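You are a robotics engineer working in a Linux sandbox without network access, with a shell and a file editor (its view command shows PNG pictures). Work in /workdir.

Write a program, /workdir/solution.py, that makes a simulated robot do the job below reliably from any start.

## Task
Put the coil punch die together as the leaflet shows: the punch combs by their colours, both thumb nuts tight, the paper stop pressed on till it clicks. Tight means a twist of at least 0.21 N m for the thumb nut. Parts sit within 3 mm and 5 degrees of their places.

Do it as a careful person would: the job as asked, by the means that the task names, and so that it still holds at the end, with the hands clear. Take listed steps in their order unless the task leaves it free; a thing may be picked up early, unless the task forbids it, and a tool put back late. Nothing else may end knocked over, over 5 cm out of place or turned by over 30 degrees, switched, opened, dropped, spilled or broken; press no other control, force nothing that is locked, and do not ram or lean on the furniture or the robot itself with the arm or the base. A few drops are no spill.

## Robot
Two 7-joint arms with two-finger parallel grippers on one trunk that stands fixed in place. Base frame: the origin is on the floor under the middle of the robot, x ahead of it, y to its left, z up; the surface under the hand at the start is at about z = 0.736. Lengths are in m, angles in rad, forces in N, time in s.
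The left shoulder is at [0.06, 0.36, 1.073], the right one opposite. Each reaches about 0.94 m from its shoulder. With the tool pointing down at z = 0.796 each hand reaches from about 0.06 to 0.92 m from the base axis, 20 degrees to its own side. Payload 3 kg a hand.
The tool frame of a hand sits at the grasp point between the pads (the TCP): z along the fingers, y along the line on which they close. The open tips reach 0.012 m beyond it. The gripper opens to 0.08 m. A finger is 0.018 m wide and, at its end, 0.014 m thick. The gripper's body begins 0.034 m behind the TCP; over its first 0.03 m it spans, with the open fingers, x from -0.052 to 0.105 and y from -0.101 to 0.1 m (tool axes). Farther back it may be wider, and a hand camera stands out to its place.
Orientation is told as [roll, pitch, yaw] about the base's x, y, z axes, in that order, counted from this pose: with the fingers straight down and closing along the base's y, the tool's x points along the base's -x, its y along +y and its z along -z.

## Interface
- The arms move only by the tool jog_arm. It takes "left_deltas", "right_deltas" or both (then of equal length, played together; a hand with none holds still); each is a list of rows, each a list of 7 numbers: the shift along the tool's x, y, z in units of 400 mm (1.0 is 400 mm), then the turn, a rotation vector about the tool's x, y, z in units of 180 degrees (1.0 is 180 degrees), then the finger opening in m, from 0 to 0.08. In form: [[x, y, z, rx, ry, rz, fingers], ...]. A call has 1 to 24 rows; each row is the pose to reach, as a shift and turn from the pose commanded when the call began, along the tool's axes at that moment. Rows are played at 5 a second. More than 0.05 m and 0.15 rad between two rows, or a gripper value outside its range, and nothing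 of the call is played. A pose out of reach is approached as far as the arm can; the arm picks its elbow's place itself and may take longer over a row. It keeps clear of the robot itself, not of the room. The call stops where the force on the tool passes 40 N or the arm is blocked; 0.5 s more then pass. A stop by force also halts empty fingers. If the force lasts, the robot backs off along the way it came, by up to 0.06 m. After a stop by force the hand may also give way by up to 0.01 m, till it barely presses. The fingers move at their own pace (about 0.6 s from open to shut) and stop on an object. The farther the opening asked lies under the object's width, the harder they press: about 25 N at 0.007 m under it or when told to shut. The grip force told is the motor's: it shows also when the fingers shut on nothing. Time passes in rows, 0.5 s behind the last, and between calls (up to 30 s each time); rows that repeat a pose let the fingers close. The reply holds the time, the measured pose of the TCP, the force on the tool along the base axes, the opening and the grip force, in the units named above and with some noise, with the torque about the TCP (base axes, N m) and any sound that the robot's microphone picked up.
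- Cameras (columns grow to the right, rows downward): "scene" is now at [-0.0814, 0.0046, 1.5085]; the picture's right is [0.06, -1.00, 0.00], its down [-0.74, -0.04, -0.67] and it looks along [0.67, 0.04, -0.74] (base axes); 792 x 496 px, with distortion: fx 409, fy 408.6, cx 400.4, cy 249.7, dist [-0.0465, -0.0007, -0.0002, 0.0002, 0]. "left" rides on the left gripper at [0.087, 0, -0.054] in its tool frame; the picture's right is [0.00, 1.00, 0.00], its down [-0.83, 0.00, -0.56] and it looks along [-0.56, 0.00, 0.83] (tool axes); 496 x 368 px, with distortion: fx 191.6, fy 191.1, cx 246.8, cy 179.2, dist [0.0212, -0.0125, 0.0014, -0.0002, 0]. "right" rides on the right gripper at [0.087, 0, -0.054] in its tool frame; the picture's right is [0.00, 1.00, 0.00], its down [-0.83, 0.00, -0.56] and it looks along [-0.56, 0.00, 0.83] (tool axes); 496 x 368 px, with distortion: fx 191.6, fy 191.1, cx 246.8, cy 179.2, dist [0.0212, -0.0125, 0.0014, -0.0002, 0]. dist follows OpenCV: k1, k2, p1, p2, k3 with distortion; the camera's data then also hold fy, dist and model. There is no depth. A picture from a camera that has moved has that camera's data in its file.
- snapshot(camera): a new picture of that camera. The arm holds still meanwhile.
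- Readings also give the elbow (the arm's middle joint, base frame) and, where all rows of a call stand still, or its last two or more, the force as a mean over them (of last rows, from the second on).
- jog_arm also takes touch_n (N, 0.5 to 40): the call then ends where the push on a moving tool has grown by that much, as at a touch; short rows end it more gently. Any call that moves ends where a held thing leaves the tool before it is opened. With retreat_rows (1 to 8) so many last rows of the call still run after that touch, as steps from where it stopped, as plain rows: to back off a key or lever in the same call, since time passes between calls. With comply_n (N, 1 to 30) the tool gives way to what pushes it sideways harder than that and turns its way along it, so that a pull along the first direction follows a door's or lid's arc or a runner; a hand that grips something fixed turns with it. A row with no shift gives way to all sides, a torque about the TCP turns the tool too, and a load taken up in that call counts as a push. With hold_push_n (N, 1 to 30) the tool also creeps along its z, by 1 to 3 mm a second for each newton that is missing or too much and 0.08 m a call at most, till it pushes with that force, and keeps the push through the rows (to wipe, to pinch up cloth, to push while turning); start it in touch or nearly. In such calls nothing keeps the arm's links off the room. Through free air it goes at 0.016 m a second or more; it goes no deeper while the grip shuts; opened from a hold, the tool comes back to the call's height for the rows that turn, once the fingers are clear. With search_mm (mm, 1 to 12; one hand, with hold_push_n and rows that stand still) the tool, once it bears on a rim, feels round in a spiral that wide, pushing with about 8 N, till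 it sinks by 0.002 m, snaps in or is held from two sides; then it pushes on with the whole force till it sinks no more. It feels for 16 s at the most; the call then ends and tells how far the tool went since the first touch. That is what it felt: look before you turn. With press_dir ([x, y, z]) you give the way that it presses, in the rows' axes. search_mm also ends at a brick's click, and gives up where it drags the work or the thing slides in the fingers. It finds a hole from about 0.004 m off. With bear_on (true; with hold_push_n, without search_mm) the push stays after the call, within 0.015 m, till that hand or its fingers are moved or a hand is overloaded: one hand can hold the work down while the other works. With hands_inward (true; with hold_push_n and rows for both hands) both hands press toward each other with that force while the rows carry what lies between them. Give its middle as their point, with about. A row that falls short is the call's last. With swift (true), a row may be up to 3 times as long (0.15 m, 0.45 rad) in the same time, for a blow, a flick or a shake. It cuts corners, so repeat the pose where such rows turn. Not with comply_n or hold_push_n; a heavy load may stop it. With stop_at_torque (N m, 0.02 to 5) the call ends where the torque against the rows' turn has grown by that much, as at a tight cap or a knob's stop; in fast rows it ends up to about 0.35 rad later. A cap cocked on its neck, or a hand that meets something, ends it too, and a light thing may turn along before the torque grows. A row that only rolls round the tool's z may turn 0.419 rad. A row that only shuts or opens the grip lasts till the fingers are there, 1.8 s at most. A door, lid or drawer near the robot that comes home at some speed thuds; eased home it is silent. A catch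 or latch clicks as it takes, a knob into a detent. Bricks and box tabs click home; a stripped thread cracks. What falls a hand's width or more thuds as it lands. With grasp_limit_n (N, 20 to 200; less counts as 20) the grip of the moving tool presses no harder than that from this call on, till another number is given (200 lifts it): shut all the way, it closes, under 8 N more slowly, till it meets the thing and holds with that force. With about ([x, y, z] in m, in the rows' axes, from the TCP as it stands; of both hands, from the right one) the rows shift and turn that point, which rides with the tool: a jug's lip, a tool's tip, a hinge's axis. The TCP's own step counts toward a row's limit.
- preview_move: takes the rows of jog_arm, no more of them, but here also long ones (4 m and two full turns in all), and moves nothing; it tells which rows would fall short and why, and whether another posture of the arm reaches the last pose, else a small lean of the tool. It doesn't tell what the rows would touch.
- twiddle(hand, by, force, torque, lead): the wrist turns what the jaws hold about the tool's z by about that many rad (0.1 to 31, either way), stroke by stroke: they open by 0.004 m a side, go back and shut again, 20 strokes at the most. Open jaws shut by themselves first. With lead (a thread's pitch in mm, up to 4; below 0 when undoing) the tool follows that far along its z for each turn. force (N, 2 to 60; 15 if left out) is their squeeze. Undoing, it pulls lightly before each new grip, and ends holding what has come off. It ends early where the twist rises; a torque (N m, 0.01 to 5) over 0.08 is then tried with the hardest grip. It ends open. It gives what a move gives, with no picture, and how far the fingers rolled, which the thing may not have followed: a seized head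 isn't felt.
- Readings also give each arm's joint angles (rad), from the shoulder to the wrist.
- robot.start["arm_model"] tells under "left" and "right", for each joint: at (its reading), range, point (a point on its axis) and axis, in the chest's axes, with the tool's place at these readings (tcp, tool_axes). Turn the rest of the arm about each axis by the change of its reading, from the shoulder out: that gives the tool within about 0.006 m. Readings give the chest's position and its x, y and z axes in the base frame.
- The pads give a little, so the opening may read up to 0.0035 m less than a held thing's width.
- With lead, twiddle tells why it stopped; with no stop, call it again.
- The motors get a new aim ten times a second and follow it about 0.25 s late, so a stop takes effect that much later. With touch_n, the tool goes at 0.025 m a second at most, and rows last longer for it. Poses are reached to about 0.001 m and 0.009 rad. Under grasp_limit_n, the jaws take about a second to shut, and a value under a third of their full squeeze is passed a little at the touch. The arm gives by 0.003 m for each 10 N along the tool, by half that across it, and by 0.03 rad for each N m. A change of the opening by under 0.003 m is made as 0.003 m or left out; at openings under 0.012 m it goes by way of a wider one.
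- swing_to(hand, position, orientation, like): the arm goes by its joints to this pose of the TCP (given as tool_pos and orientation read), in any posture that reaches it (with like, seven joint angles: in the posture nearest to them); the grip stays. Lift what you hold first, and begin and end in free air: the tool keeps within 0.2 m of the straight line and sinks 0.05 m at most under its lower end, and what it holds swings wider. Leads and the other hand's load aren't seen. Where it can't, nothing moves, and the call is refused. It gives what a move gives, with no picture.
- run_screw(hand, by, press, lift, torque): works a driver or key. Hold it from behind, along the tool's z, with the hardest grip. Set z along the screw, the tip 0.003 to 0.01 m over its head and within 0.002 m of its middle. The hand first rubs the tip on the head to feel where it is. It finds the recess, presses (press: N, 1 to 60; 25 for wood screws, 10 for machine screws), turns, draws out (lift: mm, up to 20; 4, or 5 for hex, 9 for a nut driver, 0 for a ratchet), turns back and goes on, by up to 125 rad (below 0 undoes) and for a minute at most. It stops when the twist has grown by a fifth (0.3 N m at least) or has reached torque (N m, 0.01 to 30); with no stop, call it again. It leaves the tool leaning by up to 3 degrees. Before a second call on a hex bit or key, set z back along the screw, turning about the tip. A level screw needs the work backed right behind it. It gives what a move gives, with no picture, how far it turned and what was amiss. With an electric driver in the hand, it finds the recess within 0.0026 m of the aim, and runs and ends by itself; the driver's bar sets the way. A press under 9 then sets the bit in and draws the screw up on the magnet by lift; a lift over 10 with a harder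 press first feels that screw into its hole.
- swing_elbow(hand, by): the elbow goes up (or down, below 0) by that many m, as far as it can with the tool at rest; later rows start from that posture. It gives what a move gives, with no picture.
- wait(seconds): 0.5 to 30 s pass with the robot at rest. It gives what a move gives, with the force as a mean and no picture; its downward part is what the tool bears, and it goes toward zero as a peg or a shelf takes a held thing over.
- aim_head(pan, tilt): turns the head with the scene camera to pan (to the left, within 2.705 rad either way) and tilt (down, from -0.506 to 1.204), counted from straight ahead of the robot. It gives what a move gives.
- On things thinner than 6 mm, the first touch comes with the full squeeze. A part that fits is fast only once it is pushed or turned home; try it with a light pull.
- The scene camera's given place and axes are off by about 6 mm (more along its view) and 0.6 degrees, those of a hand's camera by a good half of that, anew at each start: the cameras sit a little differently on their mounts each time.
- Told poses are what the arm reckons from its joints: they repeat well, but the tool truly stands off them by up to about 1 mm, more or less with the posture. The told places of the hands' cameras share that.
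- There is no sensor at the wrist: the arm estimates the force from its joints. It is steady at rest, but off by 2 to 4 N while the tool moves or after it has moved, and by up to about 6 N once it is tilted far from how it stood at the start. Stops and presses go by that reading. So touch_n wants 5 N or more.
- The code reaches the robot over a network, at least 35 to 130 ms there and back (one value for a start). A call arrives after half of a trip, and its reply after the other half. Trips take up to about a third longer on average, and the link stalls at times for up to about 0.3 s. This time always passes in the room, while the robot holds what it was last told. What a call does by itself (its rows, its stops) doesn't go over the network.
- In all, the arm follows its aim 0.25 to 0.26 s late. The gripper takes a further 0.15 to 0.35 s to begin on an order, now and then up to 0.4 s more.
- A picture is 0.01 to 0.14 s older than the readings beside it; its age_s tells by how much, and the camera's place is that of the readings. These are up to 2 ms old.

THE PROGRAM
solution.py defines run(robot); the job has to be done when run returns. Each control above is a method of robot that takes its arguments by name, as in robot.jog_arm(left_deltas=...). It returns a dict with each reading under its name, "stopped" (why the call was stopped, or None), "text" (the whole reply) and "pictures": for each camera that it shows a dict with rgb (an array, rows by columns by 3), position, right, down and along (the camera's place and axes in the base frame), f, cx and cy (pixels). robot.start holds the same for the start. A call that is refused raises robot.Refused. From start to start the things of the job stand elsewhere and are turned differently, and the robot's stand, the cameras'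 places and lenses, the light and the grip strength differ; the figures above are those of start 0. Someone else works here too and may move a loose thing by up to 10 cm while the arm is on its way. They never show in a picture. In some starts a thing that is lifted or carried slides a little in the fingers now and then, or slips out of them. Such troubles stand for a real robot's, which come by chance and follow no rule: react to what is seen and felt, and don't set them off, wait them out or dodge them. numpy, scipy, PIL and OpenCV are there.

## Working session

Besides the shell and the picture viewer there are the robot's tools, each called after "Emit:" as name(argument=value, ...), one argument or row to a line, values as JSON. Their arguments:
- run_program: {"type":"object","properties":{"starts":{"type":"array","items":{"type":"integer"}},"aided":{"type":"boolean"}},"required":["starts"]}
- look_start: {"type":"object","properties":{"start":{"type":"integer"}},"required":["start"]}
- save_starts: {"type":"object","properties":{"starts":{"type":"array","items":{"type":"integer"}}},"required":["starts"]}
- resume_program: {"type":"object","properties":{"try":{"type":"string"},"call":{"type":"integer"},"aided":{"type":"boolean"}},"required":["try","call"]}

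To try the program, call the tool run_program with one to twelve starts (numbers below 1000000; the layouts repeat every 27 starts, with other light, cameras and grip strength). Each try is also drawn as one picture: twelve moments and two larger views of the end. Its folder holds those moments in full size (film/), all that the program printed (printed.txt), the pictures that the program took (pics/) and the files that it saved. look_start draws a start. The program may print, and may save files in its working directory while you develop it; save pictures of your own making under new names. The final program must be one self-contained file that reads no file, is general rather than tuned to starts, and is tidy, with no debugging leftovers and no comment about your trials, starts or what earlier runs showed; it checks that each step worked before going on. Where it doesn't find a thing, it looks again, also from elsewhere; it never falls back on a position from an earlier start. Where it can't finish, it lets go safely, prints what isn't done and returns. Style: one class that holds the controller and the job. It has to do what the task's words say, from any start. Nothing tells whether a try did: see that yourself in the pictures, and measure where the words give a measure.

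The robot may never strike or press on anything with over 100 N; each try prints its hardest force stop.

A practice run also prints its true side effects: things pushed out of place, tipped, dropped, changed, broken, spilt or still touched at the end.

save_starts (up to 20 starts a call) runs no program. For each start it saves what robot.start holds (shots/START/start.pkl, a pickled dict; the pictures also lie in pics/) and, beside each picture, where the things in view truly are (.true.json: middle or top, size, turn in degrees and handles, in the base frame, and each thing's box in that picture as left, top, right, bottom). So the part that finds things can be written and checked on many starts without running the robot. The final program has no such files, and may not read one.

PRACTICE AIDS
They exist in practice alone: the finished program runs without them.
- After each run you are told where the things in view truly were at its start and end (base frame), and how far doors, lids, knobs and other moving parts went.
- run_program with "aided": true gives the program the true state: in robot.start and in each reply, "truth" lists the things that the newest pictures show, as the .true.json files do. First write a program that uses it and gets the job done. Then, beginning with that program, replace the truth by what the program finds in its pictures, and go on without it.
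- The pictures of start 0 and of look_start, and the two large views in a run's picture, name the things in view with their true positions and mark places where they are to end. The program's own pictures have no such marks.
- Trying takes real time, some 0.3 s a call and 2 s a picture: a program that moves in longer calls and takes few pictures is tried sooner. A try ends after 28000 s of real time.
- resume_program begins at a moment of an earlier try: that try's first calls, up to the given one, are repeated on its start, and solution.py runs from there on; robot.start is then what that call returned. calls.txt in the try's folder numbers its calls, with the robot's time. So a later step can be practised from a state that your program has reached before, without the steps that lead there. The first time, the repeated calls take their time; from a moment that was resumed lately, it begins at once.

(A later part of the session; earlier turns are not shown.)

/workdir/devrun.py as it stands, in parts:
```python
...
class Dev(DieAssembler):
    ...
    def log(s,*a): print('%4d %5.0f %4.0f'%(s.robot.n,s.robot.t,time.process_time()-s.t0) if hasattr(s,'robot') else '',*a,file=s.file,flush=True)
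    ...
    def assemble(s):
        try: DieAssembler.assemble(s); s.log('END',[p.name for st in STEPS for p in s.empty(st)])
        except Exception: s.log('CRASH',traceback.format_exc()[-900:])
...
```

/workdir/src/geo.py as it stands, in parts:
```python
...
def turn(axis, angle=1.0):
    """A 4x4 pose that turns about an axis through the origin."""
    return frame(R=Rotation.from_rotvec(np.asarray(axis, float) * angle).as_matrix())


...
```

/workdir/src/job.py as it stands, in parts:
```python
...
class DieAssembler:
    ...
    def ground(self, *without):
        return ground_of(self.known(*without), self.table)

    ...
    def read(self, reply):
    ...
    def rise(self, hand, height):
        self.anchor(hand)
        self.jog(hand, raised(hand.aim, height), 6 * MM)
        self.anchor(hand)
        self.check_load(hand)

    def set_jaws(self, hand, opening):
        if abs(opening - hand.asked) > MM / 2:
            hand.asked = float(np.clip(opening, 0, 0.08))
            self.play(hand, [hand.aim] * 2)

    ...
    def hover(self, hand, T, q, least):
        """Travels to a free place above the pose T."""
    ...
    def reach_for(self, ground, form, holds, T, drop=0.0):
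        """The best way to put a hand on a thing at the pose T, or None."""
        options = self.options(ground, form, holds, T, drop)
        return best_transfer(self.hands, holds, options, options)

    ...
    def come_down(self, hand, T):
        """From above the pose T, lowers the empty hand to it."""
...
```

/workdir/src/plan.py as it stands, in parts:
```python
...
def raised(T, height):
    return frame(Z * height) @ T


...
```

```bash
cd /workdir && cat src/find.py; ./lg 020_start0 | grep -n -A60 'PLAN nut' | head -90 | cut -c1-260
```

```text
# ---------------------------------------------------------------- finding things

ANY = (-999, -998, 998, 999)
COLOURS = {  # hue, saturation and brightness: each counts fully between its middle numbers
    'green': ((122, 137, 153, 163), (0.15, 0.3, 1, 2), (0.1, 0.25, 0.85, 1.2)),
    'wood': ((8, 18, 44, 54), (0.22, 0.33, 0.62, 0.75), (0.2, 0.4, 9, 10)),
    'orange': ((7, 14, 25, 32), (0.48, 0.62, 1, 2), (0.15, 0.35, 9, 10)),
    'blue': ((204, 214, 240, 260), (0.3, 0.45, 1, 2), (0.15, 0.3, 9, 10)),
    'yellow': ((30, 39, 52, 65), (0.45, 0.75, 1, 2), (0.25, 0.5, 9, 10)),
    'red': ((-25, -10, 8, 15), (0.35, 0.52, 1, 2), (0.2, 0.4, 9, 10)),
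    'gold': ((27, 34, 48, 60), (0.45, 0.75, 1, 2), (0.25, 0.5, 9, 10)),
    'black': (ANY, (-1, 0, 0.35, 0.55), (-1, 0, 0.33, 0.55)),
    'slate': (ANY, (-1, 0, 0.2, 0.35), (0.05, 0.15, 0.55, 0.9)),
    'steel': (ANY, (-1, 0, 0.1, 0.22), (0.35, 0.6, 9, 10)),
    'white': (ANY, (-1, 0, 0.11, 0.2), (0.55, 0.85, 9, 10))}

SEARCH = {  # in mm: the grid's step, the radius that shows the colour, the radius tried, the heights of the middle
    'leaflet': (16, 70, 200, 135, 135), 'shoe': (6, 25, 80, 9, 9), 'plate': (4, 14, 115, 5, 30), 'pan': (4, 10, 75, 8, 30),
    'comb': (3, 5, 7, 7, 36), 'ring': (3, 9, 7, 2, 13), 'sleeve': (3, 7, 7, 9, 15), 'nut': (3, 9, 8, 5, 16),
    'stop': (3, 7, 10, 9, 19)}
SWEEP = {'leaflet': (4, 40), 'shoe': (2, 100), 'plate': (1.4, 60), 'pan': (1.4, 60)}
CLEAR_RATING = 0.55
FIXTURES = ('leaflet', 'board', 'rack', 'shoe')


def likeness(view, colour):
    """A map of how much each pixel has the colour, with a second channel for where the picture is clear."""
    if colour not in view.maps:
        hsv = cv2.cvtColor(view.rgb, cv2.COLOR_RGB2HSV)
        hsv[..., 0] -= 360 * (hsv[..., 0] > 300)
        like = np.prod([np.interp(hsv[..., k], ends, (0, 1, 1, 0)) for k, ends in enumerate(COLOURS[colour])], 0)
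        view.maps[colour] = np.float32(np.dstack([like * view.clear, view.clear]))
    return view.maps[colour]


def colour_votes(views, colour, P, solids, plain=None):
    """How well each point shows the colour in the pictures where none of the solids hides it.

    plain tells for an eye and its rays which of them end on a backdrop that cannot mislead.
    """
    total = np.zeros((len(P), 2), np.float32)
    for view in views:
        eye = view.T[:3, 3]
        uv, C = project(view, P)
        inside = np.flatnonzero(in_picture(view, uv, C))
        if plain is None:
            inside = inside[~hidden(solids, P[inside], eye)]
        elif len(inside):
            coarse = pixel_grid(view, 4)
            ways = rays(view, coarse).reshape(-1, 3)
            depth = 2 * first_hits(solids, eye, eye + 2 * ways)
            depth = np.where(plain(eye, ways), depth, 0).reshape(coarse.shape[:2])
            inside = inside[norm(C[inside]) < depth[tuple(np.int32(uv[inside, ::-1] / 4 + 0.125).T)] + 3 * MM]
        total[inside] += sample(likeness(view, colour), uv[inside]) * np.minimum(0.3 / norm(C[inside]), 1)[:, None]
    return total[:, 0] / (total[:, 1] + 0.2)


def within(polygon, P):
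    """How far inside a convex, anticlockwise polygon the points lie."""
    along = unit(np.roll(polygon, -1, 0) - polygon)
    inward = np.c_[-along[:, 1], along[:, 0]]
    return (P[..., :2] @ inward.T - (polygon * inward).sum(1)).min(-1)


def grid_over(region, step):
    return np.stack(np.meshgrid(*[np.arange(a, b, step) for a, b in zip(region.min(0), region.max(0))], indexing='ij'), -1)


def bare_table(views, known, table, region):
    """The points of the region where the pictures show the bare table top, on a 5 mm grid."""
    grid = grid_over(region, 5 * MM)
    P = np.c_[grid.reshape(-1, 2), np.full(grid.size // 2, table)]
    solids, shoe = solids_of(known), next(t for t in known if t.form is SHOE)
    near = P[np.abs(norm(P - shoe.T[:3, 3]) - 0.15) < 0.03]
    for view in views:
        uv = project(view, near[~hidden(solids, near, view.T[:3, 3])])[0]
        tint = view.rgb / view.rgb.sum(-1, keepdims=True)
        seen = sample(tint, uv[sample(view.clear, uv) > 0.9])
        seen = seen[seen[:, 0] < 0.32]
        like = norm(tint - np.median(seen, 0)) < 0.028 if len(seen) > 80 else None
        view.maps['table'] = np.float32(np.dstack([view.clear * (like & (view.rgb.sum(-1) > 1.2)), view.clear])
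                                        if like is not None else np.zeros(tint.shape[:2] + (2,)))
    return grid, colour_votes(views, 'table', P, solids).reshape(grid.shape[:2]) > 0.45


def table_outline(grid, bare, inside):
    """The corners of the stretch of table that is joined to the point inside."""
    labels = cv2.connectedComponents(cv2.morphologyEx(np.uint8(bare), cv2.MORPH_OPEN, np.ones((4, 4))))[1]
    close = labels[(norm(grid - inside[:2]) < 0.3) & (labels > 0)]
    kept = np.flatnonzero(np.bincount(close) > 100)
    hull = cv2.convexHull(np.float32(grid[np.isin(labels, kept)]))
    return cv2.approxPolyDP(hull, 4 * MM, True)[:, 0].astype(float)


def colour_patches(form, views, known, table, region, ledge, count):
    """Where the thing's colour shows most: for each patch, the places where the thing's middle may be."""
    step, core, tried, lowest, highest = np.array(SEARCH[form.kind]) * MM
    solids = solids_of(known)
    grid = grid_over(region, step)
    floor = np.where(within(region, grid) > -0.01, height_map(solids, table)[cells_of(grid)], np.float32(table + 1))
    misleading = solids_of([t for t in known if t.form.kind not in FIXTURES[1:]])

    def plain(eye, ways):
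        ends = eye + ways * (eye[2] - table) / np.maximum(-ways[:, 2:], 0.05)
        return (within(region, ends) > 0) & ~hidden(misleading, ends, eye, -2 * MM)

    if form.kind in FIXTURES:
        levels, fits = np.array([table + lowest]), (floor < table + 0.05)[None]
    else:
        near = np.ones((2 * round(min(form.radius, 0.06) * 0.7 / step) + 1,) * 2)
        levels = table + np.arange(lowest, ledge + (16 if form.radius < 0.05 else -6) * MM, 4 * MM)
        fits = ((levels[:, None, None] > cv2.erode(floor, np.ones((5, 5))) + MM)
                & (levels[:, None, None] < cv2.dilate(np.minimum(floor, table + ledge), near) + highest + 2 * MM))
    P = np.stack(np.broadcast_arrays(grid[..., 0], grid[..., 1], levels[:, None, None]), -1)
    if form is LEAFLET:
        yield P[fits & (P[..., 0] > 0.7)]
        return
    votes = np.zeros(fits.shape, np.float32)
    votes[fits] = colour_votes(views, form.colour, P[fits], solids, plain)
    blurred = [np.array([cv2.GaussianBlur(v, (0, 0), width / step) for v in votes])
               for width in (0.6 * core, 1.2 * form.radius)]
    worth = (blurred[0] - (form.radius < 0.05) * blurred[1]) * fits
    for _ in range(count):
        peak = np.unravel_index(worth.argmax(), worth.shape)
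        if worth[peak] < 0.08:
            return
        apart = norm((P - P[peak])[..., :2])
        patch = (apart <= tried) & (worth > (0.3 if form.kind in FIXTURES else 0.5) * worth[peak]) & (np.abs(P[..., 2] - P[peak][2]) < 9 * MM)
        yield P[patch][np.argsort(-worth[patch])[:900]]
        worth[apart < max(tried, 1.6 * min(tried, 0.01))] = 0


def orientations(form, leaning):
    """The turns in which a thing is looked for: those in which it rests on a level surface, or any."""
    if form.kind in FIXTURES + ('plate', 'pan'):
        half = np.pi if form.kind in ('plate', 'pan') else 2 * np.pi
        rolls = {'pan': (np.pi / 2, np.pi, -np.pi / 2), 'plate': (-0.25, 0.25)}.get(form.kind, (0,)) if leaning else (0,)
        slopes = (-0.1, 0.1) * (leaning and form.kind not in FIXTURES)
        leans = [turn(X, a) for a in rolls] + [turn(Y, a) for a in slopes]
        headings = np.arange(*((-0.6, 0.6) if form.kind == 'leaflet' else (0, half)), 0.007 / form.radius)
        return np.array([turn(Z, a) @ lean for a in headings for lean in leans])
    last = 90 if form.kind in ('ring', 'sleeve') else 180
    out = []
    for tilt in np.radians(np.arange(0, last + 1, 18 if leaning else 90)):
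        spins = [0] if form.kind != 'comb' else np.arange(0, 3.1, np.pi / (9 if leaning else 2 if tilt % np.pi else 15))
        headings = np.linspace(0, 2 * np.pi, max(1, round(np.sin(tilt) * (20 if leaning else 30))), endpoint=False)
        out += [turn(Z, a) @ turn(Y, tilt) @ turn(Z, b) for a in headings for b in spins]
    return np.array(out)


def loose_belief(thing, shift=4.0):
    """A weak belief that a thing is where it was last seen; fixtures stay level."""
    if thing.form.kind in FIXTURES:
        return belief(thing.T, [5 * shift, 5 * shift, shift / 2], 0.001, 0.1)
    return belief(thing.T, shift, 0.2)


def rating(thing, views, solids):
    """How well the pictures bear a thing out, by its edges and its colour; 0 to 1."""
    body = thing.form.solids[0]
    inner = apply(thing.T, body[9:12] + (corners(body) - body[9:12]) * np.array([[[0.72]], [[0.55]]])).reshape(-1, 3)
    coloured = colour_votes(views, thing.form.colour, inner, solids).mean()
    return edge_agreement(thing.form, thing.T, views, solids)[0] * min(1, 0.35 + coloured)


def plausibility(thing, known, table):
    """How well a loose thing could rest at its pose, neither sunk into others nor afloat; 0 to 1."""
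    P = apply(thing.T, np.vstack([thing.form.hull, thing.form.edges[:200, :3]]))
    gaps = distance(solids_of(known), P).min(0, initial=1.0)
    for slots in (placed(SLOTS, t.T) for t in known if t.form is BOARD):
        gaps[distance(slots, P).min(0) < 0] = 0
    gap = np.minimum(gaps, P[:, 2] - table).min()
    return 1 / (1 + (max(-gap - 1.5 * MM, gap - 2.5 * MM, 0) / (5 * MM)) ** 2)


def hole_evidence(T, views, solids):
    """Above zero if the pictures show the paper stop's hole and groove where the pose puts them, else below."""
    total = 0.0
    for view, end in itertools.product(views, (-1, 1)):
        eye = apply(inv(T), view.T[:3, 3])
        side = np.array([apply(turn(Z, a), unit(eye * [1, 1, 0])) for a in np.linspace(-0.6, 0.6, 7)])
        face, groove = end * 19.6 * MM * Z, 10.1 * MM * side + end * 4 * MM * Z
        for mark, beside, squarely, gain in (
                (face[None], face + 7 * MM * spokes(8), end * unit(eye - face)[2], 1),
                (groove, np.vstack([groove + 2.5 * MM * Z, groove - 2.5 * MM * Z]), norm(unit(eye)[:2]) - 0.4, 8)):
            P = apply(T, np.vstack([mark, beside]))
            uv, C = project(view, P)
            shown = in_picture(view, uv, C) & ~hidden(np.vstack([solids, view.robot]), P, view.T[:3, 3])
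            if squarely > 0.15 and shown.all():
                light = sample(view.rgb, uv).mean(-1)
                darker = 1 - light[:len(mark)].mean() / light[len(mark):].mean()
                total -= end * np.clip(gain * darker - 0.15, -0.3, 0.8) * squarely * min(0.2 / norm(C[0]), 1.5)
    return total


def best_views(views, point, solids, count):
    """The views that show most of what lies round a point."""
    around, worth = point + 8 * MM * spokes(6) + 3 * MM * Z, []
    for view in views:
        uv, C = project(view, around)
        shown = sample(view.clear, uv) * in_picture(view, uv, C) * ~hidden(solids, around, view.T[:3, 3])
        worth.append(shown.mean() * view.focal / norm(C[0]))
    return [views[k] for k in np.argsort(worth)[::-1][:count] if worth[k] > 0]


def look_alikes(form):
    """Steps from a pose to others that are easily mistaken for it."""
    quarter = [turn(Z, k * np.pi / 2) for k in (1, 2, 3)]
    over = [turn(axis, k * np.pi / 2) for axis in (X, Y) for k in (1, -1)] + [turn(X, np.pi)]
    slid = {'plate': X * 6.2, 'pan': X * 5, 'leaflet': Y * 105}.get(form.kind)
    if slid is not None:
        return [frame(k * slid * MM) for k in (-2, -1, 1, 2)]
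    if form.kind == 'comb':
        return quarter[:1] + over + [a @ quarter[0] for a in over]
    return {'shoe': quarter[1:2], 'sleeve': over[:3:2], 'ring': []}.get(form.kind, over)


def fitted(form, T, views, known, table):
    """A thing fitted to the pictures from this pose on, with its rating."""
    thing = Record(form=form, T=T, inspected=False)
    reaches = ((10, 7), (4, 3), (2, 1.5)) if form.kind in FIXTURES else ((4, 3), (2, 1.5))
    adjust([thing], [loose_belief(thing)], views, known, reaches if form.radius > 0.05 else ((3, 2, 1.5),))
    if form is STOP and hole_evidence(thing.T, views, solids_of(known)) < 0:
        thing.T = thing.T @ turn(X, np.pi)
    thing.rating = rating(thing, views, solids_of(known))
    if form.kind not in FIXTURES:
        thing.rating *= plausibility(thing, known, table)
    return thing


def best_rated(things):
    return max(things, key=lambda t: t.rating)


def polished(thing, views, known, table):
    """The thing in the pose that the pictures bear out best among those near it and those that look like it."""
    form, dice = thing.form, np.random.default_rng(0)
    for _ in range(4):
        poses = [thing.T @ step for step in look_alikes(form)]
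        if thing.rating < CLEAR_RATING and form.kind not in FIXTURES:
            spread = np.r_[[2.5 * MM] * 3, [0.005 / form.radius] * 3]
            poses += [nudged(T, spread * dice.normal(size=6)) for T in [thing.T] * 8 + poses]
        best = best_rated([thing] + [fitted(form, T, views, known, table) for T in poses])
        thing, gain = best, best.rating - thing.rating
        if gain < 0.02:
            break
    return thing


def likeliest(form, places, views, known, table, leaning):
    """The pose at one of these places that the pictures bear out best, as a thing with its rating."""
    turns = orientations(form, leaning) @ frame(-form.solids[0, 9:12])
    if form is not LEAFLET:
        views = best_views(views, places[0], solids_of(known), 8 if form.kind in FIXTURES else 5)
        places = places[:max(20, (250000 if leaning else 90000) // len(turns))]
    scores = sweep(form, turns, places, views, *SWEEP.get(form.kind, (1.0, 60)))
    found = []
    for _ in range(12 if leaning else 4):
        i, j = np.unravel_index(scores.argmax(), scores.shape)
        found.append(fitted(form, frame(places[i]) @ turns[j], views, known, table))
        alike = norm((turns[:, :3, :3] - turns[j, :3, :3]).reshape(-1, 9)) < min(0.02 / form.radius, 0.55)
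        scores[np.ix_(norm(places - places[i]) < 2.5 * SEARCH[form.kind][0] * MM, alike)] = -1
    best = best_rated(found)
    return polished(best, views, known, table) if best.rating > (0.12 if leaning else 0.2) else best


def wooden_slab(form, views, known, table, region):
    """The board or the rack, found by the footprint that its wood leaves on the table."""
    grid = grid_over(region, 5 * MM)
    P = np.c_[grid.reshape(-1, 2), np.full(grid.size // 2, table + 10 * MM)]
    wood, bare = (colour_votes(views, colour, P, solids_of(known)).reshape(grid.shape[:2]) for colour in ('wood', 'table'))
    taken = height_map(solids_of([t for t in known if t.form.kind in FIXTURES]), table)[cells_of(grid)] > table + MM
    votes = np.float32(np.where(taken, -1, wood - bare) * (within(region, grid) > 0))
    near = np.stack(np.meshgrid(*[np.arange(-42, 43) * 5 * MM] * 2, [0], indexing='ij'), -1)[:, :, 0]
    peaks = []
    for heading in np.radians(np.arange(0, 180, 4)):
        outside = (np.abs(apply(turn(Z, -heading), near))[..., :2] - form.solids[0, 12:14]).max(-1)
        kernel = np.select([outside < -0.03, outside < 0, outside < 0.02], [0.3, 1, -1], 0)
        score = cv2.filter2D(votes, -1, np.float32(kernel), borderType=cv2.BORDER_CONSTANT)
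        for _ in range(2):
            place = grid[np.unravel_index(score.argmax(), score.shape)]
            peaks.append((score.max(), frame([*place, table]) @ turn(Z, heading)))
            score[norm(grid - place) < 0.15] = -np.inf
    found = []
    for _, T in sorted(peaks, key=lambda peak: -peak[0]):
        if len(found) < 3 and all(norm((T - t.T)[:3, 3]) > 0.12 for t in found):
            close = best_views(views, T[:3, 3] + 0.03 * Z, solids_of(known), 8)
            found.append(best_rated([fitted(form, T @ turn(Z, k * np.pi / 2), close, known, table)
                                     for k in range(4 if form is BOARD else 2)]))
    return best_rated(found)


def rim_patches(form, views, known, table, region, count):
    """Where the rims of a round thing that stands on an end show best, whatever its colour."""
    grid = grid_over(region, 2 * MM)
    floor = cv2.erode(height_map(solids_of(known), table), np.ones((15, 15)))[cells_of(grid)]
    places = np.dstack([grid, floor - form.hull[:, 2].min()])[within(region, grid) > 0]
    tiles = np.unique(np.floor(places[:, :2] / 0.08) @ [1, 100], return_inverse=True)[1]
    scores = np.zeros(len(places))
    for here in (tiles == k for k in range(tiles.max() + 1)):
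        close = best_views(views, places[here].mean(0) + 0.03 * Z, solids_of(known), 5)
        scores[here] = sweep(form, np.eye(4)[None], places[here], close, 1.0)[:, 0]
    for _ in range(count):
        apart = norm(places - places[scores.argmax()])
        yield places[apart < 5 * MM] + form.solids[0, 9:12]
        scores[apart < 0.015] = -1


def detect(form, count, views, known, table, region, ledge=38 * MM):
    """The likeliest things of this shape in the region, on nothing higher than the ledge; the best first."""
    patches, found = [], []

    def enough():
        return len(distinct([t for t in found if t.rating > CLEAR_RATING])) >= count

    for places in itertools.chain(colour_patches(form, views, known, table, region, ledge, count + 9),
                                  rim_patches(form, views, known, table, region, 4) if form.solids[0, 15] else ()):
        found.append(likeliest(form, places, views, known, table, False))
        patches.append(places)
        if enough():
            break
    promise = [thing.rating + 0.3 * (k <= count) for k, thing in enumerate(found)]
    for k in np.argsort(promise)[::-1][:count + 3]:
        if form.kind not in FIXTURES and found[k].rating < CLEAR_RATING and not enough():
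            found.append(likeliest(form, patches[k], views, known, table, True))
    return distinct(found)


def distinct(things):
    """The things by their rating, without those that are a second guess at the same one."""
    things = sorted(things, key=lambda t: -t.rating)
    return [t for k, t in enumerate(things)
            if all(norm(t.T[:3, 3] - o.T[:3, 3]) > max(0.017, t.form.radius / 2) for o in things[:k])]
165: 661 1026 112 PLAN nut steel right > seat c0.7/0.7 w28 lean -0>-0 drop 0
166- 669 1042 112 pick v109 [0.1 -0. 0.2] [-0.3 0.1 0.] r0.74
167- 672 1047 112 down [0.1 0.2 -0.2] F-2 w52.1 
168- 676 1051 112 load v110 [0.4 0.2 -0.2] [0. 0.5 0.] r0.74 0.74 0.74
169- 680 1055 113 load v111 [0.1 -0.1 -0.] [-0. -0.1 0.] r0.73 0.73 0.74
170- 680 1055 113 die v111 [0. 0. -0.1] [0. 0. 0.] r0.50 161.25
171- 682 1059 113 down [0.6 -0.2 0.1] F-2 w29.6 
172- 683 1061 113 down [-0. -0.1 7.8] F-3 w29.6 STOP
173- 686 1065 113 confirm
174- 691 1071 113 down [0.4 -0.2 0.6] F-2 w43.7 
175- 692 1125 113 <twiddle> fingers rolled: 14.992 / strokes: 6
176- 693 1188 113 <twiddle> fingers rolled: 14.992 / strokes: 6
177- 694 1252 113 <twiddle> fingers rolled: 9.913 / strokes: 8
178- 695 1275 113 <twiddle> fingers rolled: 0.506 / strokes: 2 / stopped: the twist at the wrist rose to the torque asked for
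179- 702 1286 113 seat v112 [-0.3 0.9 0.1] [-0. -0. 0.] r0.64
180: 703 1287 115 PLAN nut steel right > seat c0.7/0.7 w28 lean -1>-0 drop 0
181- 708 1295 115 pick v113 [-0.1 -0.3 0.1] [-0.2 0.3 0.] r0.71
182- 711 1300 115 down [0.3 -0.4 -0.3] F-1 w52.1 
183- 715 1304 115 load v114 [0.4 0.4 0.] [0.1 0.9 -0.] r0.64 0.64 0.65
184- 720 1310 116 load v115 [-0.1 -0. -0.3] [0.1 -0.3 -0.] r0.68 0.68 0.68
185- 720 1310 116 die v115 [0. 0.2 0.] [-0. -0. -0.] r0.37 133.50
186- 722 1314 116 down [0.1 -0.7 -0.2] F-2 w29.0 
187- 723 1316 116 down [-0.3 -0.5 7.5] F-4 w28.8 STOP
188- 726 1320 116 confirm
189- 731 1327 116 down [0.3 -0.1 -0.2] F-3 w43.9 
190- 732 1380 116 <twiddle> fingers rolled: 14.992 / strokes: 6
191- 733 1442 116 <twiddle> fingers rolled: 14.992 / strokes: 6
192- 734 1510 116 <twiddle> fingers rolled: 14.992 / strokes: 7
193- 735 1580 116 <twiddle> fingers rolled: 12.758 / strokes: 7
194- 736 1662 116 <twiddle> fingers rolled: 13.212 / strokes: 8 / stopped: it turns too hard, or the strokes slip, at about 0.26 N m
195- 739 1670 116 <jog_arm>  the held thing left the tool (M)
196- 743 1674 116 seat v116 [-0.2 -0.6 8.] [4.2 -0.4 0.1] r0.39
197- 753 1687 116 seat v116 [0.1 -1.6 -0.1] [-0.2 0.1 0.] r0.17
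198- 753 1687 116 NOT SEATED thumb nut
199- 754 1688 117 found nut steel NO VIEWS
200- 755 1689 117 HUNT nut [0.724 -0.019 0.841]
201- 773 1714 118 found nut steel v119-122 [0.726 -0.029 0.107] 0.70
202- 783 1726 119 found nut steel v123-125 [0.726 -0.03 0.106] 0.63 [0.722 -0.044 0.085] 0.29
203- 783 1726 119 found nut steel v123-125 [0.726 -0.03 0.106] 0.64
204: 784 1728 121 PLAN nut steel right > seat c0.7/0.7 w28 lean -0>-0 drop 0
205- 792 1742 121 pick v126 [-0.3 0.1 0.2] [-0.2 -0.2 0.] r0.66
206- 795 1747 121 down [-0.1 -0.6 -0.3] F-2 w51.9 
207- 797 1750 121 <jog_arm>  the held thing left the tool (M)
208- 797 1750 121 SETBACK the part has slipped out of the jaws
209- 798 1752 121 HUNT nut [0.726 -0.03 0.882]
210- 817 1777 123 found nut steel v127-130 [0.691 -0.067 0.029] 0.36 [0.726 -0.028 0.108] 0.33
211- 832 1801 125 found nut steel v131-133 [0.676 -0.043 0.084] 0.20
212- 832 1801 125 found nut steel v131-133 [0.676 -0.043 0.084] 0.20
213- 847 1823 127 found nut steel v134-137 [0.726 -0.029 0.106] 0.62
214- 857 1837 128 found nut steel v138-140 [0.726 -0.03 0.106] 0.64
215- 857 1837 128 found nut steel v138-140 [0.726 -0.03 0.106] 0.65
216: 858 1839 130 PLAN nut steel left > seat c0.8/0.8 w28 lean 0>0 drop 0
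217- 866 1855 130 pick v141 [0.2 0.1 0.] [-0.5 -0. 0.] r0.65
218- 869 1860 130 down [0.2 -0.2 -0.1] F0 w51.9 
219- 871 1864 130 <jog_arm>  the held thing left the tool (M)
220- 873 1865 130 load v142 [-0.5 -0. 5.8] [0.1 33.4 -0.] r0.41 0.16 0.41
221- 873 1865 130 SETBACK the part cannot be put there as it is held
222- 874 1866 131 SETBACK the part has slipped out of the jaws
223- 890 1888 132 found shoe green v143-146 [0.639 -0.028 0.001] 0.25
224- 891 1891 132 HUNT nut [0.726 -0.03 0.883]
225- 904 1908 134 found nut steel v147-150 [0.725 -0.031 0.107] 0.52 [0.647 -0.071 0.028] 0.50
226- 914 1922 135 found nut steel v151-153 [0.726 -0.03 0.107] 0.60
227- 914 1922 135 found nut steel v151-153 [0.726 -0.03 0.107] 0.61
228: 915 1924 138 PLAN nut steel left > seat c1.0/1.0 w28 lean 30>30 drop 0
229- 918 1930 138 pick v154 [-0. -0.2 0.1] [0.8 0.6 -0.1] r0.57
230- 921 1934 138 down [0.3 0.3 0.5] F1 w51.9 
231- 923 1938 138 <jog_arm>  the held thing left the tool (M)
232- 923 1938 138 SETBACK the part has slipped out of the jaws
233- 924 1939 138 HUNT nut [0.725 -0.031 0.885]
234- 940 1958 140 found nut steel v155-158 [0.765 -0.003 0.02] 0.22 [0.748 0.023 0.022] 0.20
235- 953 1975 141 found nut steel v159-161 [0.726 -0.03 0.107] 0.57
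236- 953 1975 141 found nut steel v159-161 [0.726 -0.03 0.107] 0.57
237: 954 1977 143 PLAN nut steel right > seat c1.0/1.0 w28 lean 30>30 drop 0
238- 962 1994 143 pick v162 [0.5 0.2 0.2] [-0.4 0.1 -0.1] r0.61
239- 965 1999 143 down [-0.6 -0.1 0.1] F-2 w52.1 
240- 967 2002 143 <jog_arm>  the held thing left the tool (M)
241- 967 2002 143 SETBACK the part has slipped out of the jaws
242- 968 2003 143 HUNT nut [0.724 -0.028 0.884]
243- 986 2030 145 found nut steel v163-166 [0.726 -0.03 0.107] 0.60 [0.669 -0.066 0.031] 0.49
244- 997 2043 146 found nut steel v167-169 [0.726 -0.031 0.106] 0.61
245- 997 2043 146 found nut steel v167-169 [0.726 -0.031 0.106] 0.63
246: 998 2045 148 PLAN nut steel left > seat c1.1/1.1 w28 lean -40>-40 drop 0
247-1002 2051 148 pick v170 [-0.3 0.3 0.4] [-0.3 0.8 -0.] r0.64
248-1005 2056 148 down [-0.8 -0.4 0.1] F-2 w52.1 
249-1007 2059 148 <jog_arm>  the held thing left the tool (M)
250-1007 2059 148 SETBACK the part has slipped out of the jaws
251-1008 2060 148 HUNT nut [0.724 -0.03 0.884]
252-1025 2080 150 found nut steel v171-174 [0.652 -0.085 0.018] 0.32 [0.827 0.057 0.025] 0.26
253-1044 2109 151 found nut steel v175-177
254-1044 2109 151 found nut steel v175-177
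```

```bash
cd /workdir && for r in 019_start7 020_start3 020_start20 020_start25; do echo == $r; ./lg $r | grep -E -B1 -A2 'twiddle' | cut -c1-200; done; ls runs/020_start0 | grep -v -E '^(v|n)[0-9]' | head -70 | tr '\n' ' '; sed -n 728,742p runs/020_start0/calls.txt | cut -c1-400; df -h /workdir | tail -1; du -sh runs; nproc; ps aux | grep -v grep | grep -c mem
```

```text
== 019_start7
 558 866 82 down [0.3 0.7 0.4] F2 w44.0 
 559 918 82 <twiddle> fingers rolled: 14.992 / strokes: 6
 560 978 82 <twiddle> fingers rolled: 14.992 / strokes: 6
 561 1040 82 <twiddle> fingers rolled: 10.891 / strokes: 7
 562 1052 82 <twiddle> fingers rolled: 0.017 / strokes: 2 / stopped: the twist at the wrist rose to the torque asked for
 569 1063 82 seat v95 [0. 0.5 0.6] [-0. 0.2 0.] r0.66
 570 1064 84 PLAN nut steel right > seat c0.7/0.7 w28 lean -1>0 drop 0
--
 605 1122 85 down [0.4 0.2 0.3] F1 w43.5 
 606 1174 85 <twiddle> fingers rolled: 14.992 / strokes: 6
 607 1235 85 <twiddle> fingers rolled: 14.992 / strokes: 6
 608 1286 85 <twiddle> fingers rolled: 7.575 / strokes: 6 / stopped: the twist at the wrist rose to the torque asked for
 615 1297 85 seat v99 [-0.4 -0.1 0.8] [-0.2 -0. -0.] r0.68
 629 1318 86 found stop white v100-102 [0.637 -0.361 0.021] 0.60
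== 020_start3
 855 1353 134 down [0.5 -0. 0.4] F-0 w43.8 
 856 1408 134 <twiddle> fingers rolled: 14.992 / strokes: 6
 857 1468 134 <twiddle> fingers rolled: 14.992 / strokes: 6
 858 1514 134 <twiddle> fingers rolled: 8.011 / strokes: 5 / stopped: the twist at the wrist rose to the torque asked for
 865 1526 134 seat v154 [-0.2 -0.4 0.1] [-0.1 -0.1 0.] r0.67
 866 1527 136 PLAN nut steel right > seat c0.8/0.8 w28 lean -1>0 drop 0
--
 900 1583 137 down [0. -0.3 0.] F1 w43.5 
 901 1637 137 <twiddle> fingers rolled: 14.992 / strokes: 6
 902 1699 137 <twiddle> fingers rolled: 14.992 / strokes: 6
 903 1773 137 <twiddle> fingers rolled: 8.971 / strokes: 10 / stopped: the twist at the wrist rose to the torque asked for
 910 1784 137 seat v158 [-0.2 0.4 0.5] [0.3 0.4 -0.] r0.68
 923 1802 138 found stop white v159-161 [0.579 -0.326 0.021] 0.65
== 020_start20
 683 1126 134 down [-0.3 -0.1 0.2] F1 w43.7 
 684 1182 134 <twiddle> fingers rolled: 14.992 / strokes: 6
 685 1246 134 <twiddle> fingers rolled: 14.992 / strokes: 6
 686 1304 134 <twiddle> fingers rolled: 8.011 / strokes: 6 / stopped: the twist at the wrist rose to the torque asked for
 693 1315 135 seat v109 [0.2 0.4 0.6] [0.4 -0.1 0.] r0.56
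 694 1316 137 PLAN nut steel left > seat c0.8/0.8 w28 lean -20>-20 drop 0
--
 723 1362 137 down [0.4 0.6 0.2] F1 w43.6 
 724 1418 137 <twiddle> fingers rolled: 14.992 / strokes: 6
 725 1483 137 <twiddle> fingers rolled: 14.992 / strokes: 6
 726 1533 137 <twiddle> fingers rolled: 8.011 / strokes: 5 / stopped: the twist at the wrist rose to the torque asked for
 733 1545 137 seat v113 [-0.1 0.1 0.6] [0.3 -0.2 0.] r0.61
 746 1564 138 found stop white v114-116 [0.667 -0.136 0.022] 0.65
== 020_start25
 579 915 115 down [-0.4 -0.3 -0.3] F1 w43.9 
 580 970 115 <twiddle> fingers rolled: 14.992 / strokes: 6
 581 1034 115 <twiddle> fingers rolled: 14.992 / strokes: 6
 582 1099 115 <twiddle> fingers rolled: 12.846 / strokes: 6
 583 1166 115 <twiddle> fingers rolled: 7.854 / strokes: 8 / stopped: the twist at the wrist rose to the torque asked for
 590 1178 115 seat v90 [0.2 0.3 -0.5] [0. 0. 0.] r0.51
 591 1179 117 PLAN nut steel left > seat c0.8/0.8 w28 lean -20>-20 drop 0
--
 622 1222 118 down [0.3 0. -0.8] F2 w43.9 
 623 1278 118 <twiddle> fingers rolled: 14.992 / strokes: 6
 624 1340 118 <twiddle> fingers rolled: 14.992 / strokes: 6
 625 1413 118 <twiddle> fingers rolled: 14.818 / strokes: 7
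 626 1477 118 <twiddle> fingers rolled: 11.537 / strokes: 7
 627 1556 118 <twiddle> fingers rolled: 11.624 / strokes: 7
 630 1559 118 seat v94 [0. -0.1 -0.] [-0.2 -0.2 0.] r0.59
 630 1559 118 SETBACK the thumb nut is not fast yet
--
 636 1568 119 down [-0. -0.1 -0.1] F4 w43.9 
 637 1630 119 <twiddle> fingers rolled: 13.439 / strokes: 7
 638 1652 119 <twiddle> fingers rolled: 0.017 / strokes: 2 / stopped: the twist at the wrist rose to the torque asked for
 645 1663 119 seat v95 [0.5 0.1 0.1] [-0.7 -0.2 -0.] r0.63
 660 1681 122 found stop white v96-98 [0.593 -0.191 0.03] 0.49
calls.txt film film.png log.txt pics printed.txt solution.py state_1008.pkl state_1070.pkl state_161.pkl state_162.pkl state_190.pkl state_217.pkl state_246.pkl state_273.pkl state_291.pkl state_315.pkl state_329.pkl state_353.pkl state_380.pkl state_405.pkl state_435.pkl state_464.pkl state_500.pkl state_512.pkl state_548.pkl state_578.pkl state_606.pkl state_634.pkl state_661.pkl state_686.pkl state_703.pkl state_726.pkl state_754.pkl state_755.pkl state_784.pkl state_798.pkl state_858.pkl state_891.pkl state_915.pkl state_924.pkl state_954.pkl state_968.pkl state_998.pkl 728 1322.4 s jog_arm
729 1324.0 s jog_arm
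730 1324.7 s jog_arm
731 1327.1 s jog_arm
732 1380.2 s twiddle
733 1441.6 s twiddle
734 1509.6 s twiddle
735 1580.0 s twiddle
736 1661.6 s twiddle
737 1663.9 s jog_arm
738 1665.3 s jog_arm
739 1670.2 s jog_arm
740 1671.5 s jog_arm
741 1673.3 s jog_arm
742 1674.3 s wait
/dev/vda        252G  2.6G   79G   4% /
1.1G	runs
2
0
```

```bash
cd /workdir && cat > solution.py <<'EOF'
exec(open('/workdir/devrun.py').read())
class Exp(Dev):
    def tighten(s, nut, home):
        plan = s.reach_for(s.ground(nut), NUT, TURNING_HOLD, home)
        hand = plan.hand
        s.hover(hand, plan.take, plan.take_posture, 0.03)
        s.set_jaws(hand, 0.044)
        s.come_down(hand, raised(plan.take, nut.T[2, 3] - home[2, 3] - 7 * MM))
        def show(tag,r):
            sh=[t for t in r.get('truth',[]) if 'shoe' in t['name']]
            s.log(tag,((hand.T-home)[:3,3]*1000).round(1),'z',hand.T[:2,2].round(3),'q7 %.2f'%hand.q[6],'F',hand.force,'T',np.array(r[hand.name+'_torque']),'w',hand.opening,r[hand.name+'_gripper_force'])
        for _ in range(6):
            r = s.read(s.robot.twiddle(hand=hand.name, by=15, force=15, lead=1.25))
            hand.aim, hand.asked = hand.T, hand.opening
            show('tw',r)
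            if r['stopped']: break
        for tq in (.15,.22,.22,.25,.28,.32,.4):
            s.set_jaws(hand,0.044)
            back = np.clip(hand.q[6] + 1.5 - hand.arm.high[6], 0, 1.5)
            s.jog(hand, hand.aim @ turn(Z, -back))
            s.set_jaws(hand, 0)
            show('shut',s.robot.last)
            s.jog(hand, hand.aim @ turn(Z, 1.4), 0.01, stop_at_torque=tq)
            show('turn %.2f'%tq,s.robot.last)
            show('wait',s.read(s.robot.wait(seconds=2)))
        print(s.robot.last['text'])
        s.set_jaws(hand,0.044); s.rise(hand,.03)
        raise SystemExit
def run(robot):
    try: Exp(robot).assemble()
    except SystemExit: pass
EOF
```

```text
(no output)
```

Emit:
resume_program(
  try="020_start0",
  call=726,
  aided=true,
)

```text
start 0: the program ran to its end; ended at 1568 s after 46 calls; force stops 0; side effects: none; picture: runs/021_start0/film.png
truly, at the start (base frame, m): die shoe middle [0.639, -0.027, 0.792], turned -2.0 degrees; chip pan middle [0.654, 0.091, 0.745], turned -29.0 degrees; die plate middle [0.565, 0.336, 0.763], turned -96.0 degrees; guide plate middle [0.489, 0.344, 0.747], turned -84.0 degrees; top bar middle [0.702, 0.175, 0.742], turned 168.0 degrees; punch comb middle [0.635, -0.146, 0.754], turned -36.0 degrees; punch comb middle [0.665, -0.241, 0.772], turned -96.0 degrees; punch comb middle [0.584, -0.342, 0.755], turned 29.0 degrees; punch comb middle [0.61, -0.279, 0.754], turned -175.0 degrees; punch comb middle [0.635, -0.184, 0.754], turned 97.0 degrees; spacer ring middle [0.565, -0.135, 0.749], turned -84.0 degrees; pillar sleeve middle [0.506, -0.21, 0.756], turned 66.0 degrees; spacer ring middle [0.568, -0.212, 0.749], turned -96.0 degrees; pillar sleeve middle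 [0.792, -0.329, 0.746], turned 1.0 degrees; thumb nut middle [0.561, -0.259, 0.755], turned -78.0 degrees; thumb nut middle [0.495, -0.292, 0.755], turned -155.0 degrees
truly, at the end (base frame, m): die shoe middle [0.639, -0.027, 0.792], turned -2.0 degrees; chip pan middle [0.64, -0.015, 0.761], turned -2.0 degrees; die plate middle [0.639, -0.014, 0.777], turned -2.0 degrees; guide plate middle [0.639, -0.015, 0.793], turned -2.0 degrees; top bar middle [0.639, -0.015, 0.826], turned 178.0 degrees; punch comb middle [0.689, -0.016, 0.799], turned 178.0 degrees; punch comb middle [0.664, -0.015, 0.798], turned 178.0 degrees; punch comb middle [0.615, -0.014, 0.798], turned -2.0 degrees; punch comb middle [0.59, -0.013, 0.799], turned -2.0 degrees; spacer ring middle [0.554, -0.012, 0.785], turned -49.0 degrees; pillar sleeve middle [0.724, -0.018, 0.81], turned 34.0 degrees; spacer ring middle [0.724, -0.018, 0.785], turned -63.0 degrees; pillar sleeve middle [0.554, -0.012, 0.81], turned 119.0 degrees; thumb nut middle [0.724, -0.018, 0.841], turned -57.0 degrees; thumb nut middle [0.554, -0.011, 0.841], turned -142.0 degrees; paper stop middle [0.416, -0.343, 0.746], turned 106.0 degrees
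time_s: 1564.5
left_tool_pos: [0.3301, 0.6, 1.0643]
left_orientation: [-0.002, 0.002, 0.599]
left_ft_force: [-0.6, 0.2, 0.7]
left_mean force: [-0.69, 0.27, 0.62]
left_torque: [-0.06, -0.24, 0.16]
left_width: 0.0598
left_gripper_force: 0.0
left_joint angles: [-0.56, -0.583, -0.157, 2.646, -0.096, 1.077, -0.045]
left_elbow: [-0.037, 0.315, 1.3818]
right_tool_pos: [0.7242, -0.0169, 0.8484]
right_orientation: [0.0, 0.0, 0.81]
right_ft_force: [2.5, -2.0, -1.4]
right_mean force: [2.27, -1.76, -1.54]
right_torque: [0.41, 0.39, 0.08]
right_width: 0.0288
right_gripper_force: 23.4
right_joint angles: [0.365, 0.897, 0.157, 1.288, -0.15, 0.967, -0.26]
right_elbow: [0.334, -0.242, 1.2061]
chest position: [0.0001, -0.0001, 1.073]
chest axes: [[1.0, 0.0, 0.0], [0.0, 1.0, 0.0], [0.0, 0.0, 1.0]]
head pan, tilt: [0.501, 0.7]
```

```bash
cd /workdir && ./lg 021_start0 | cut -c1-200
```

```text
 727 1321 0 confirm
 732 1328 0 down [0.7 -0.4 0.1] F-3 w43.9 
 733 1381 0 <twiddle> fingers rolled: 14.992 / strokes: 6
 733 1381 0 tw [-0.2 1.1 10.7] z [0.006 0.] q7 1.55 F [1.6 -2.6 -4.6] T [0.21 0.15 -0.1] w 0.0447 0.1
 734 1443 0 <twiddle> fingers rolled: 14.992 / strokes: 6
 734 1443 0 tw [-0.4 0.6 7.9] z [0.009 -0.013] q7 0.93 F [0.7 -0.7 -2.6] T [0.08 0.25 -0.01] w 0.0447 0.1
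 735 1506 0 <twiddle> fingers rolled: 9.25 / strokes: 7 / stopped: it turns too hard, or the strokes slip, at about 0.39 N m
 735 1506 0 tw [-0.1 0.4 7.5] z [0.002 -0.003] q7 -2.13 F [2.9 0.5 -2.3] T [-0.01 0.32 0.12] w 0.0451 0.1
 738 1510 0 shut [-0.1 0.3 7.5] z [0.005 -0.001] q7 -2.14 F [3.4 0.7 -2.2] T [-0.14 0.39 0.14] w 0.0292 24.7
 739 1511 0 <jog_arm>  the torque grew by the amount asked (M)
 739 1511 0 turn 0.15 [-0.1 0.3 7.5] z [0.004 -0.001] q7 -2.13 F [1.1 -2.3 -2.1] T [0.15 0.05 -0.06] w 0.0292 24.7
 740 1513 0 wait [-0.1 0.3 7.5] z [0.003 -0.001] q7 -2.13 F [-0.2 -3.4 -1.7] T [0.4 -0.07 0.05] w 0.0292 24.5
 743 1517 0 shut [-0.1 0.3 7.5] z [0.004 -0.001] q7 -2.14 F [1. -2.7 -1.9] T [0.4 -0.08 0.05] w 0.0292 25.0
 744 1518 1 <jog_arm>  the torque grew by the amount asked (M)
 744 1518 1 turn 0.22 [0.2 0.4 7.3] z [0.005 -0.002] q7 -2.09 F [2. -1.7 -1.8] T [0.39 0.02 0.13] w 0.0294 25.6
 745 1521 1 wait [0.2 0.4 7.3] z [0.005 -0.002] q7 -2.09 F [1. -3.2 -0.3] T [0.21 0.16 0.15] w 0.0294 25.2
 748 1525 1 shut [0.1 0.4 7.3] z [0.005 -0.002] q7 -2.09 F [0.7 -2.7 -0.6] T [0.09 0.25 0.12] w 0.0294 25.0
 749 1527 1 <jog_arm>  the torque grew by the amount asked (M)
 749 1527 1 turn 0.22 [0.1 0.4 7.3] z [0.001 -0.001] q7 -1.74 F [1.4 0.3 -1.9] T [0.12 -0.21 0.01] w 0.0288 24.9
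 750 1530 1 wait [0.1 0.4 7.3] z [0.001 -0.001] q7 -1.74 F [0.9 -1.2 -1.2] T [-0.22 0.13 0.09] w 0.0288 25.1
 753 1534 1 shut [0.1 0.4 7.2] z [0.001 -0.001] q7 -1.74 F [-0.7 -2.1 -0.8] T [0.14 -0.08 0.14] w 0.0288 24.8
 754 1535 1 <jog_arm>  the torque grew by the amount asked (M)
 754 1535 1 turn 0.25 [0.1 0.4 7.2] z [0.001 -0.001] q7 -1.73 F [-0.6 -3.4 -0.8] T [0.26 -0.26 0.12] w 0.0288 24.8
 755 1537 1 wait [0.1 0.4 7.2] z [0.002 -0.002] q7 -1.73 F [1.8 -2.1 -1.7] T [-0.02 0.15 0.12] w 0.0288 25.4
 758 1541 1 shut [0.1 0.3 7.2] z [0.002 -0.002] q7 -1.73 F [1.5 -1.1 -1.7] T [0.29 -0.26 0.07] w 0.0288 25.2
 759 1542 1 <jog_arm>  the torque grew by the amount asked (M)
 759 1542 1 turn 0.28 [0.1 0.4 7.2] z [0.003 -0.003] q7 -1.72 F [0.2 -2.4 -0.4] T [0.3 -0.12 0.23] w 0.0288 25.2
 760 1544 1 wait [0.1 0.4 7.2] z [0.003 -0.003] q7 -1.72 F [0.8 -3. 0.2] T [0.15 0.22 0.16] w 0.0288 25.4
 763 1548 1 shut [0.1 0.4 7.1] z [0.003 -0.003] q7 -1.72 F [1.2 -1.3 -1.1] T [0.37 -0.17 0.2] w 0.0288 25.0
 764 1554 1 turn 0.32 [0.3 0.7 6.9] z [-0.001 -0.002] q7 -0.43 F [0.1 -1.6 -2.3] T [0.06 0.07 0.19] w 0.0294 25.4
 765 1556 1 wait [0.3 0.8 6.9] z [-0.001 -0.002] q7 -0.42 F [0.4 -1.2 -2.2] T [-0.01 -0.04 0.07] w 0.0294 24.9
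 768 1560 1 shut [0.4 0.8 6.9] z [-0.001 -0.002] q7 -0.42 F [1.7 -0.7 -2.3] T [0.05 0.05 -0.05] w 0.0294 24.4
 769 1562 1 <jog_arm>  the torque grew by the amount asked (M)
 769 1562 1 turn 0.40 [0.4 0.8 6.9] z [0. 0.] q7 -0.26 F [2.6 -1.8 -1.6] T [0.31 0.24 0.11] w 0.0288 23.8
 770 1564 1 wait [0.4 0.8 6.9] z [0. 0.] q7 -0.26 F [2.5 -2. -1.4] T [0.41 0.39 0.08] w 0.0288 23.4
```

```bash
cd /workdir && for r in 020_start0 020_start3 020_start20 020_start25; do echo == $r; ./lg $r | head -190 | grep -E -B6 'SETBACK' | grep -E 'PLAN|load|SETBACK|die v' | cut -c1-150; done; echo; for r in 019_start7 020_start0 020_start3 020_start20 020_start25; do ./lg $r | head -200| grep -E ' load ' | awk -v r=$r '{n=NF; if ($n>$(n-1)+0.05) print r,$0}'; done
```

```text
== 020_start0
 459 725 88 load v77 [0.1 0.2 -0.] [0.1 -0.3 0.2] r0.67 0.67 0.53
 464 733 91 PLAN comb blue left > seat c3.3/3.3 w24 lean -0>90 drop 11
 479 757 91 load v79 [-0.5 0.4 0.1] [0. -1.3 -0.2] r0.54 0.54 0.04
 479 757 91 SETBACK the part cannot be put there as it is held
== 020_start3
 163 294 63 PLAN plate slate left > seat c1.1/1.1 w36 lean 20>20 drop 0
 176 312 63 load v37 [-5.6 0.3 6.4] [-0.2 -4. 0.5] r0.22 0.13 0.22
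 176 312 63 SETBACK the part cannot be put there as it is held
 177 314 63 SETBACK the part has slipped out of the jaws
 221 373 65 PLAN plate slate left > seat c2.5/2.5 w36 lean 15>15 drop 0
 232 387 66 load v50 [0.2 0.3 0.3] [-0. 0.3 0.2] r0.80 0.80 0.80
 233 389 66 SETBACK the part has slipped out of the jaws
 277 453 72 PLAN plate slate right > seat c1.9/1.9 w36 lean 23>15 drop 0
 288 470 73 load v63 [0.3 0.5 0.1] [0. 0.6 -0.] r0.58 0.58 0.33
 295 481 73 load v64 [5.5 -0.3 2.1] [-0. 6.8 0.] r0.62 0.31 0.62
 295 481 73 SETBACK the part cannot be put there as it is held
 657 1040 110 die v122 [-0.1 0.3 -0.] [-0. -0. -0.1] r0.66 110.00
 665 1052 115 PLAN sleeve black left > seat c0.6/0.6 w22 lean 0>0 drop 0
 673 1066 115 SETBACK the part is not where it was
== 020_start20
 270 458 80 PLAN comb yellow right > seat c3.1/3.1 w16 lean -51>-50 drop 0
 281 475 80 load v51 [-6.6 0.5 6.4] [-0.1 0.5 0.2] r0.50 0.38 0.50
 287 485 80 load v52 [2.5 0.3 -11.1] [0. -6.5 0.] r0.27 0.00 0.27
 287 485 80 SETBACK the part cannot be put there as it is held
 327 547 92 PLAN comb yellow left > spot [0.59 0.07] z0 c3.5/7.1 w24 lean 59>-30 drop 0
 339 571 92 load v61 [-3. -0. 12.5] [-0.1 9.4 0.] r0.50 0.36 0.50
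 339 571 92 SETBACK the part cannot be put there as it is held
== 020_start25
 630 1559 118 SETBACK the thumb nut is not fast yet

019_start7  159 266 39 load v30 [0.2 -0.1 0.1] [0. -1.8 0.] r0.61 0.61 0.67
019_start7  641 1337 89 load v104 [4.3 0.1 2.2] [-0. 10.4 -0.] r0.81 0.57 0.81
020_start0  259 426 64 load v47 [-0. -0. -0.2] [-0. -1.6 0.] r0.47 0.47 0.53
020_start3  150 271 62 load v33 [-5.2 0.1 13.2] [-0.1 -2. 0.3] r0.57 0.45 0.57
020_start3  176 312 63 load v37 [-5.6 0.3 6.4] [-0.2 -4. 0.5] r0.22 0.13 0.22
020_start3  295 481 73 load v64 [5.5 -0.3 2.1] [-0. 6.8 0.] r0.62 0.31 0.62
020_start20  104 196 63 load v21 [-0.3 0.1 0.4] [0. -0.8 -0.] r0.45 0.45 0.52
020_start20  108 204 63 load v22 [-1.9 -0.6 5.8] [-0.1 0.2 -0.2] r0.57 0.48 0.57
020_start20  281 475 80 load v51 [-6.6 0.5 6.4] [-0.1 0.5 0.2] r0.50 0.38 0.50
020_start20  287 485 80 load v52 [2.5 0.3 -11.1] [0. -6.5 0.] r0.27 0.00 0.27
020_start20  339 571 92 load v61 [-3. -0. 12.5] [-0.1 9.4 0.] r0.50 0.36 0.50
020_start20  465 778 104 load v78 [0.1 0.2 -0.1] [-0. 0.7 0.] r0.44 0.44 0.51
020_start25  496 786 108 load v79 [-0.6 0. -0.3] [-0. -2.1 -0.] r0.45 0.45 0.51
020_start25  502 792 109 load v80 [-2.9 0. 1.5] [-0. 5.2 -0.] r0.59 0.42 0.59
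```

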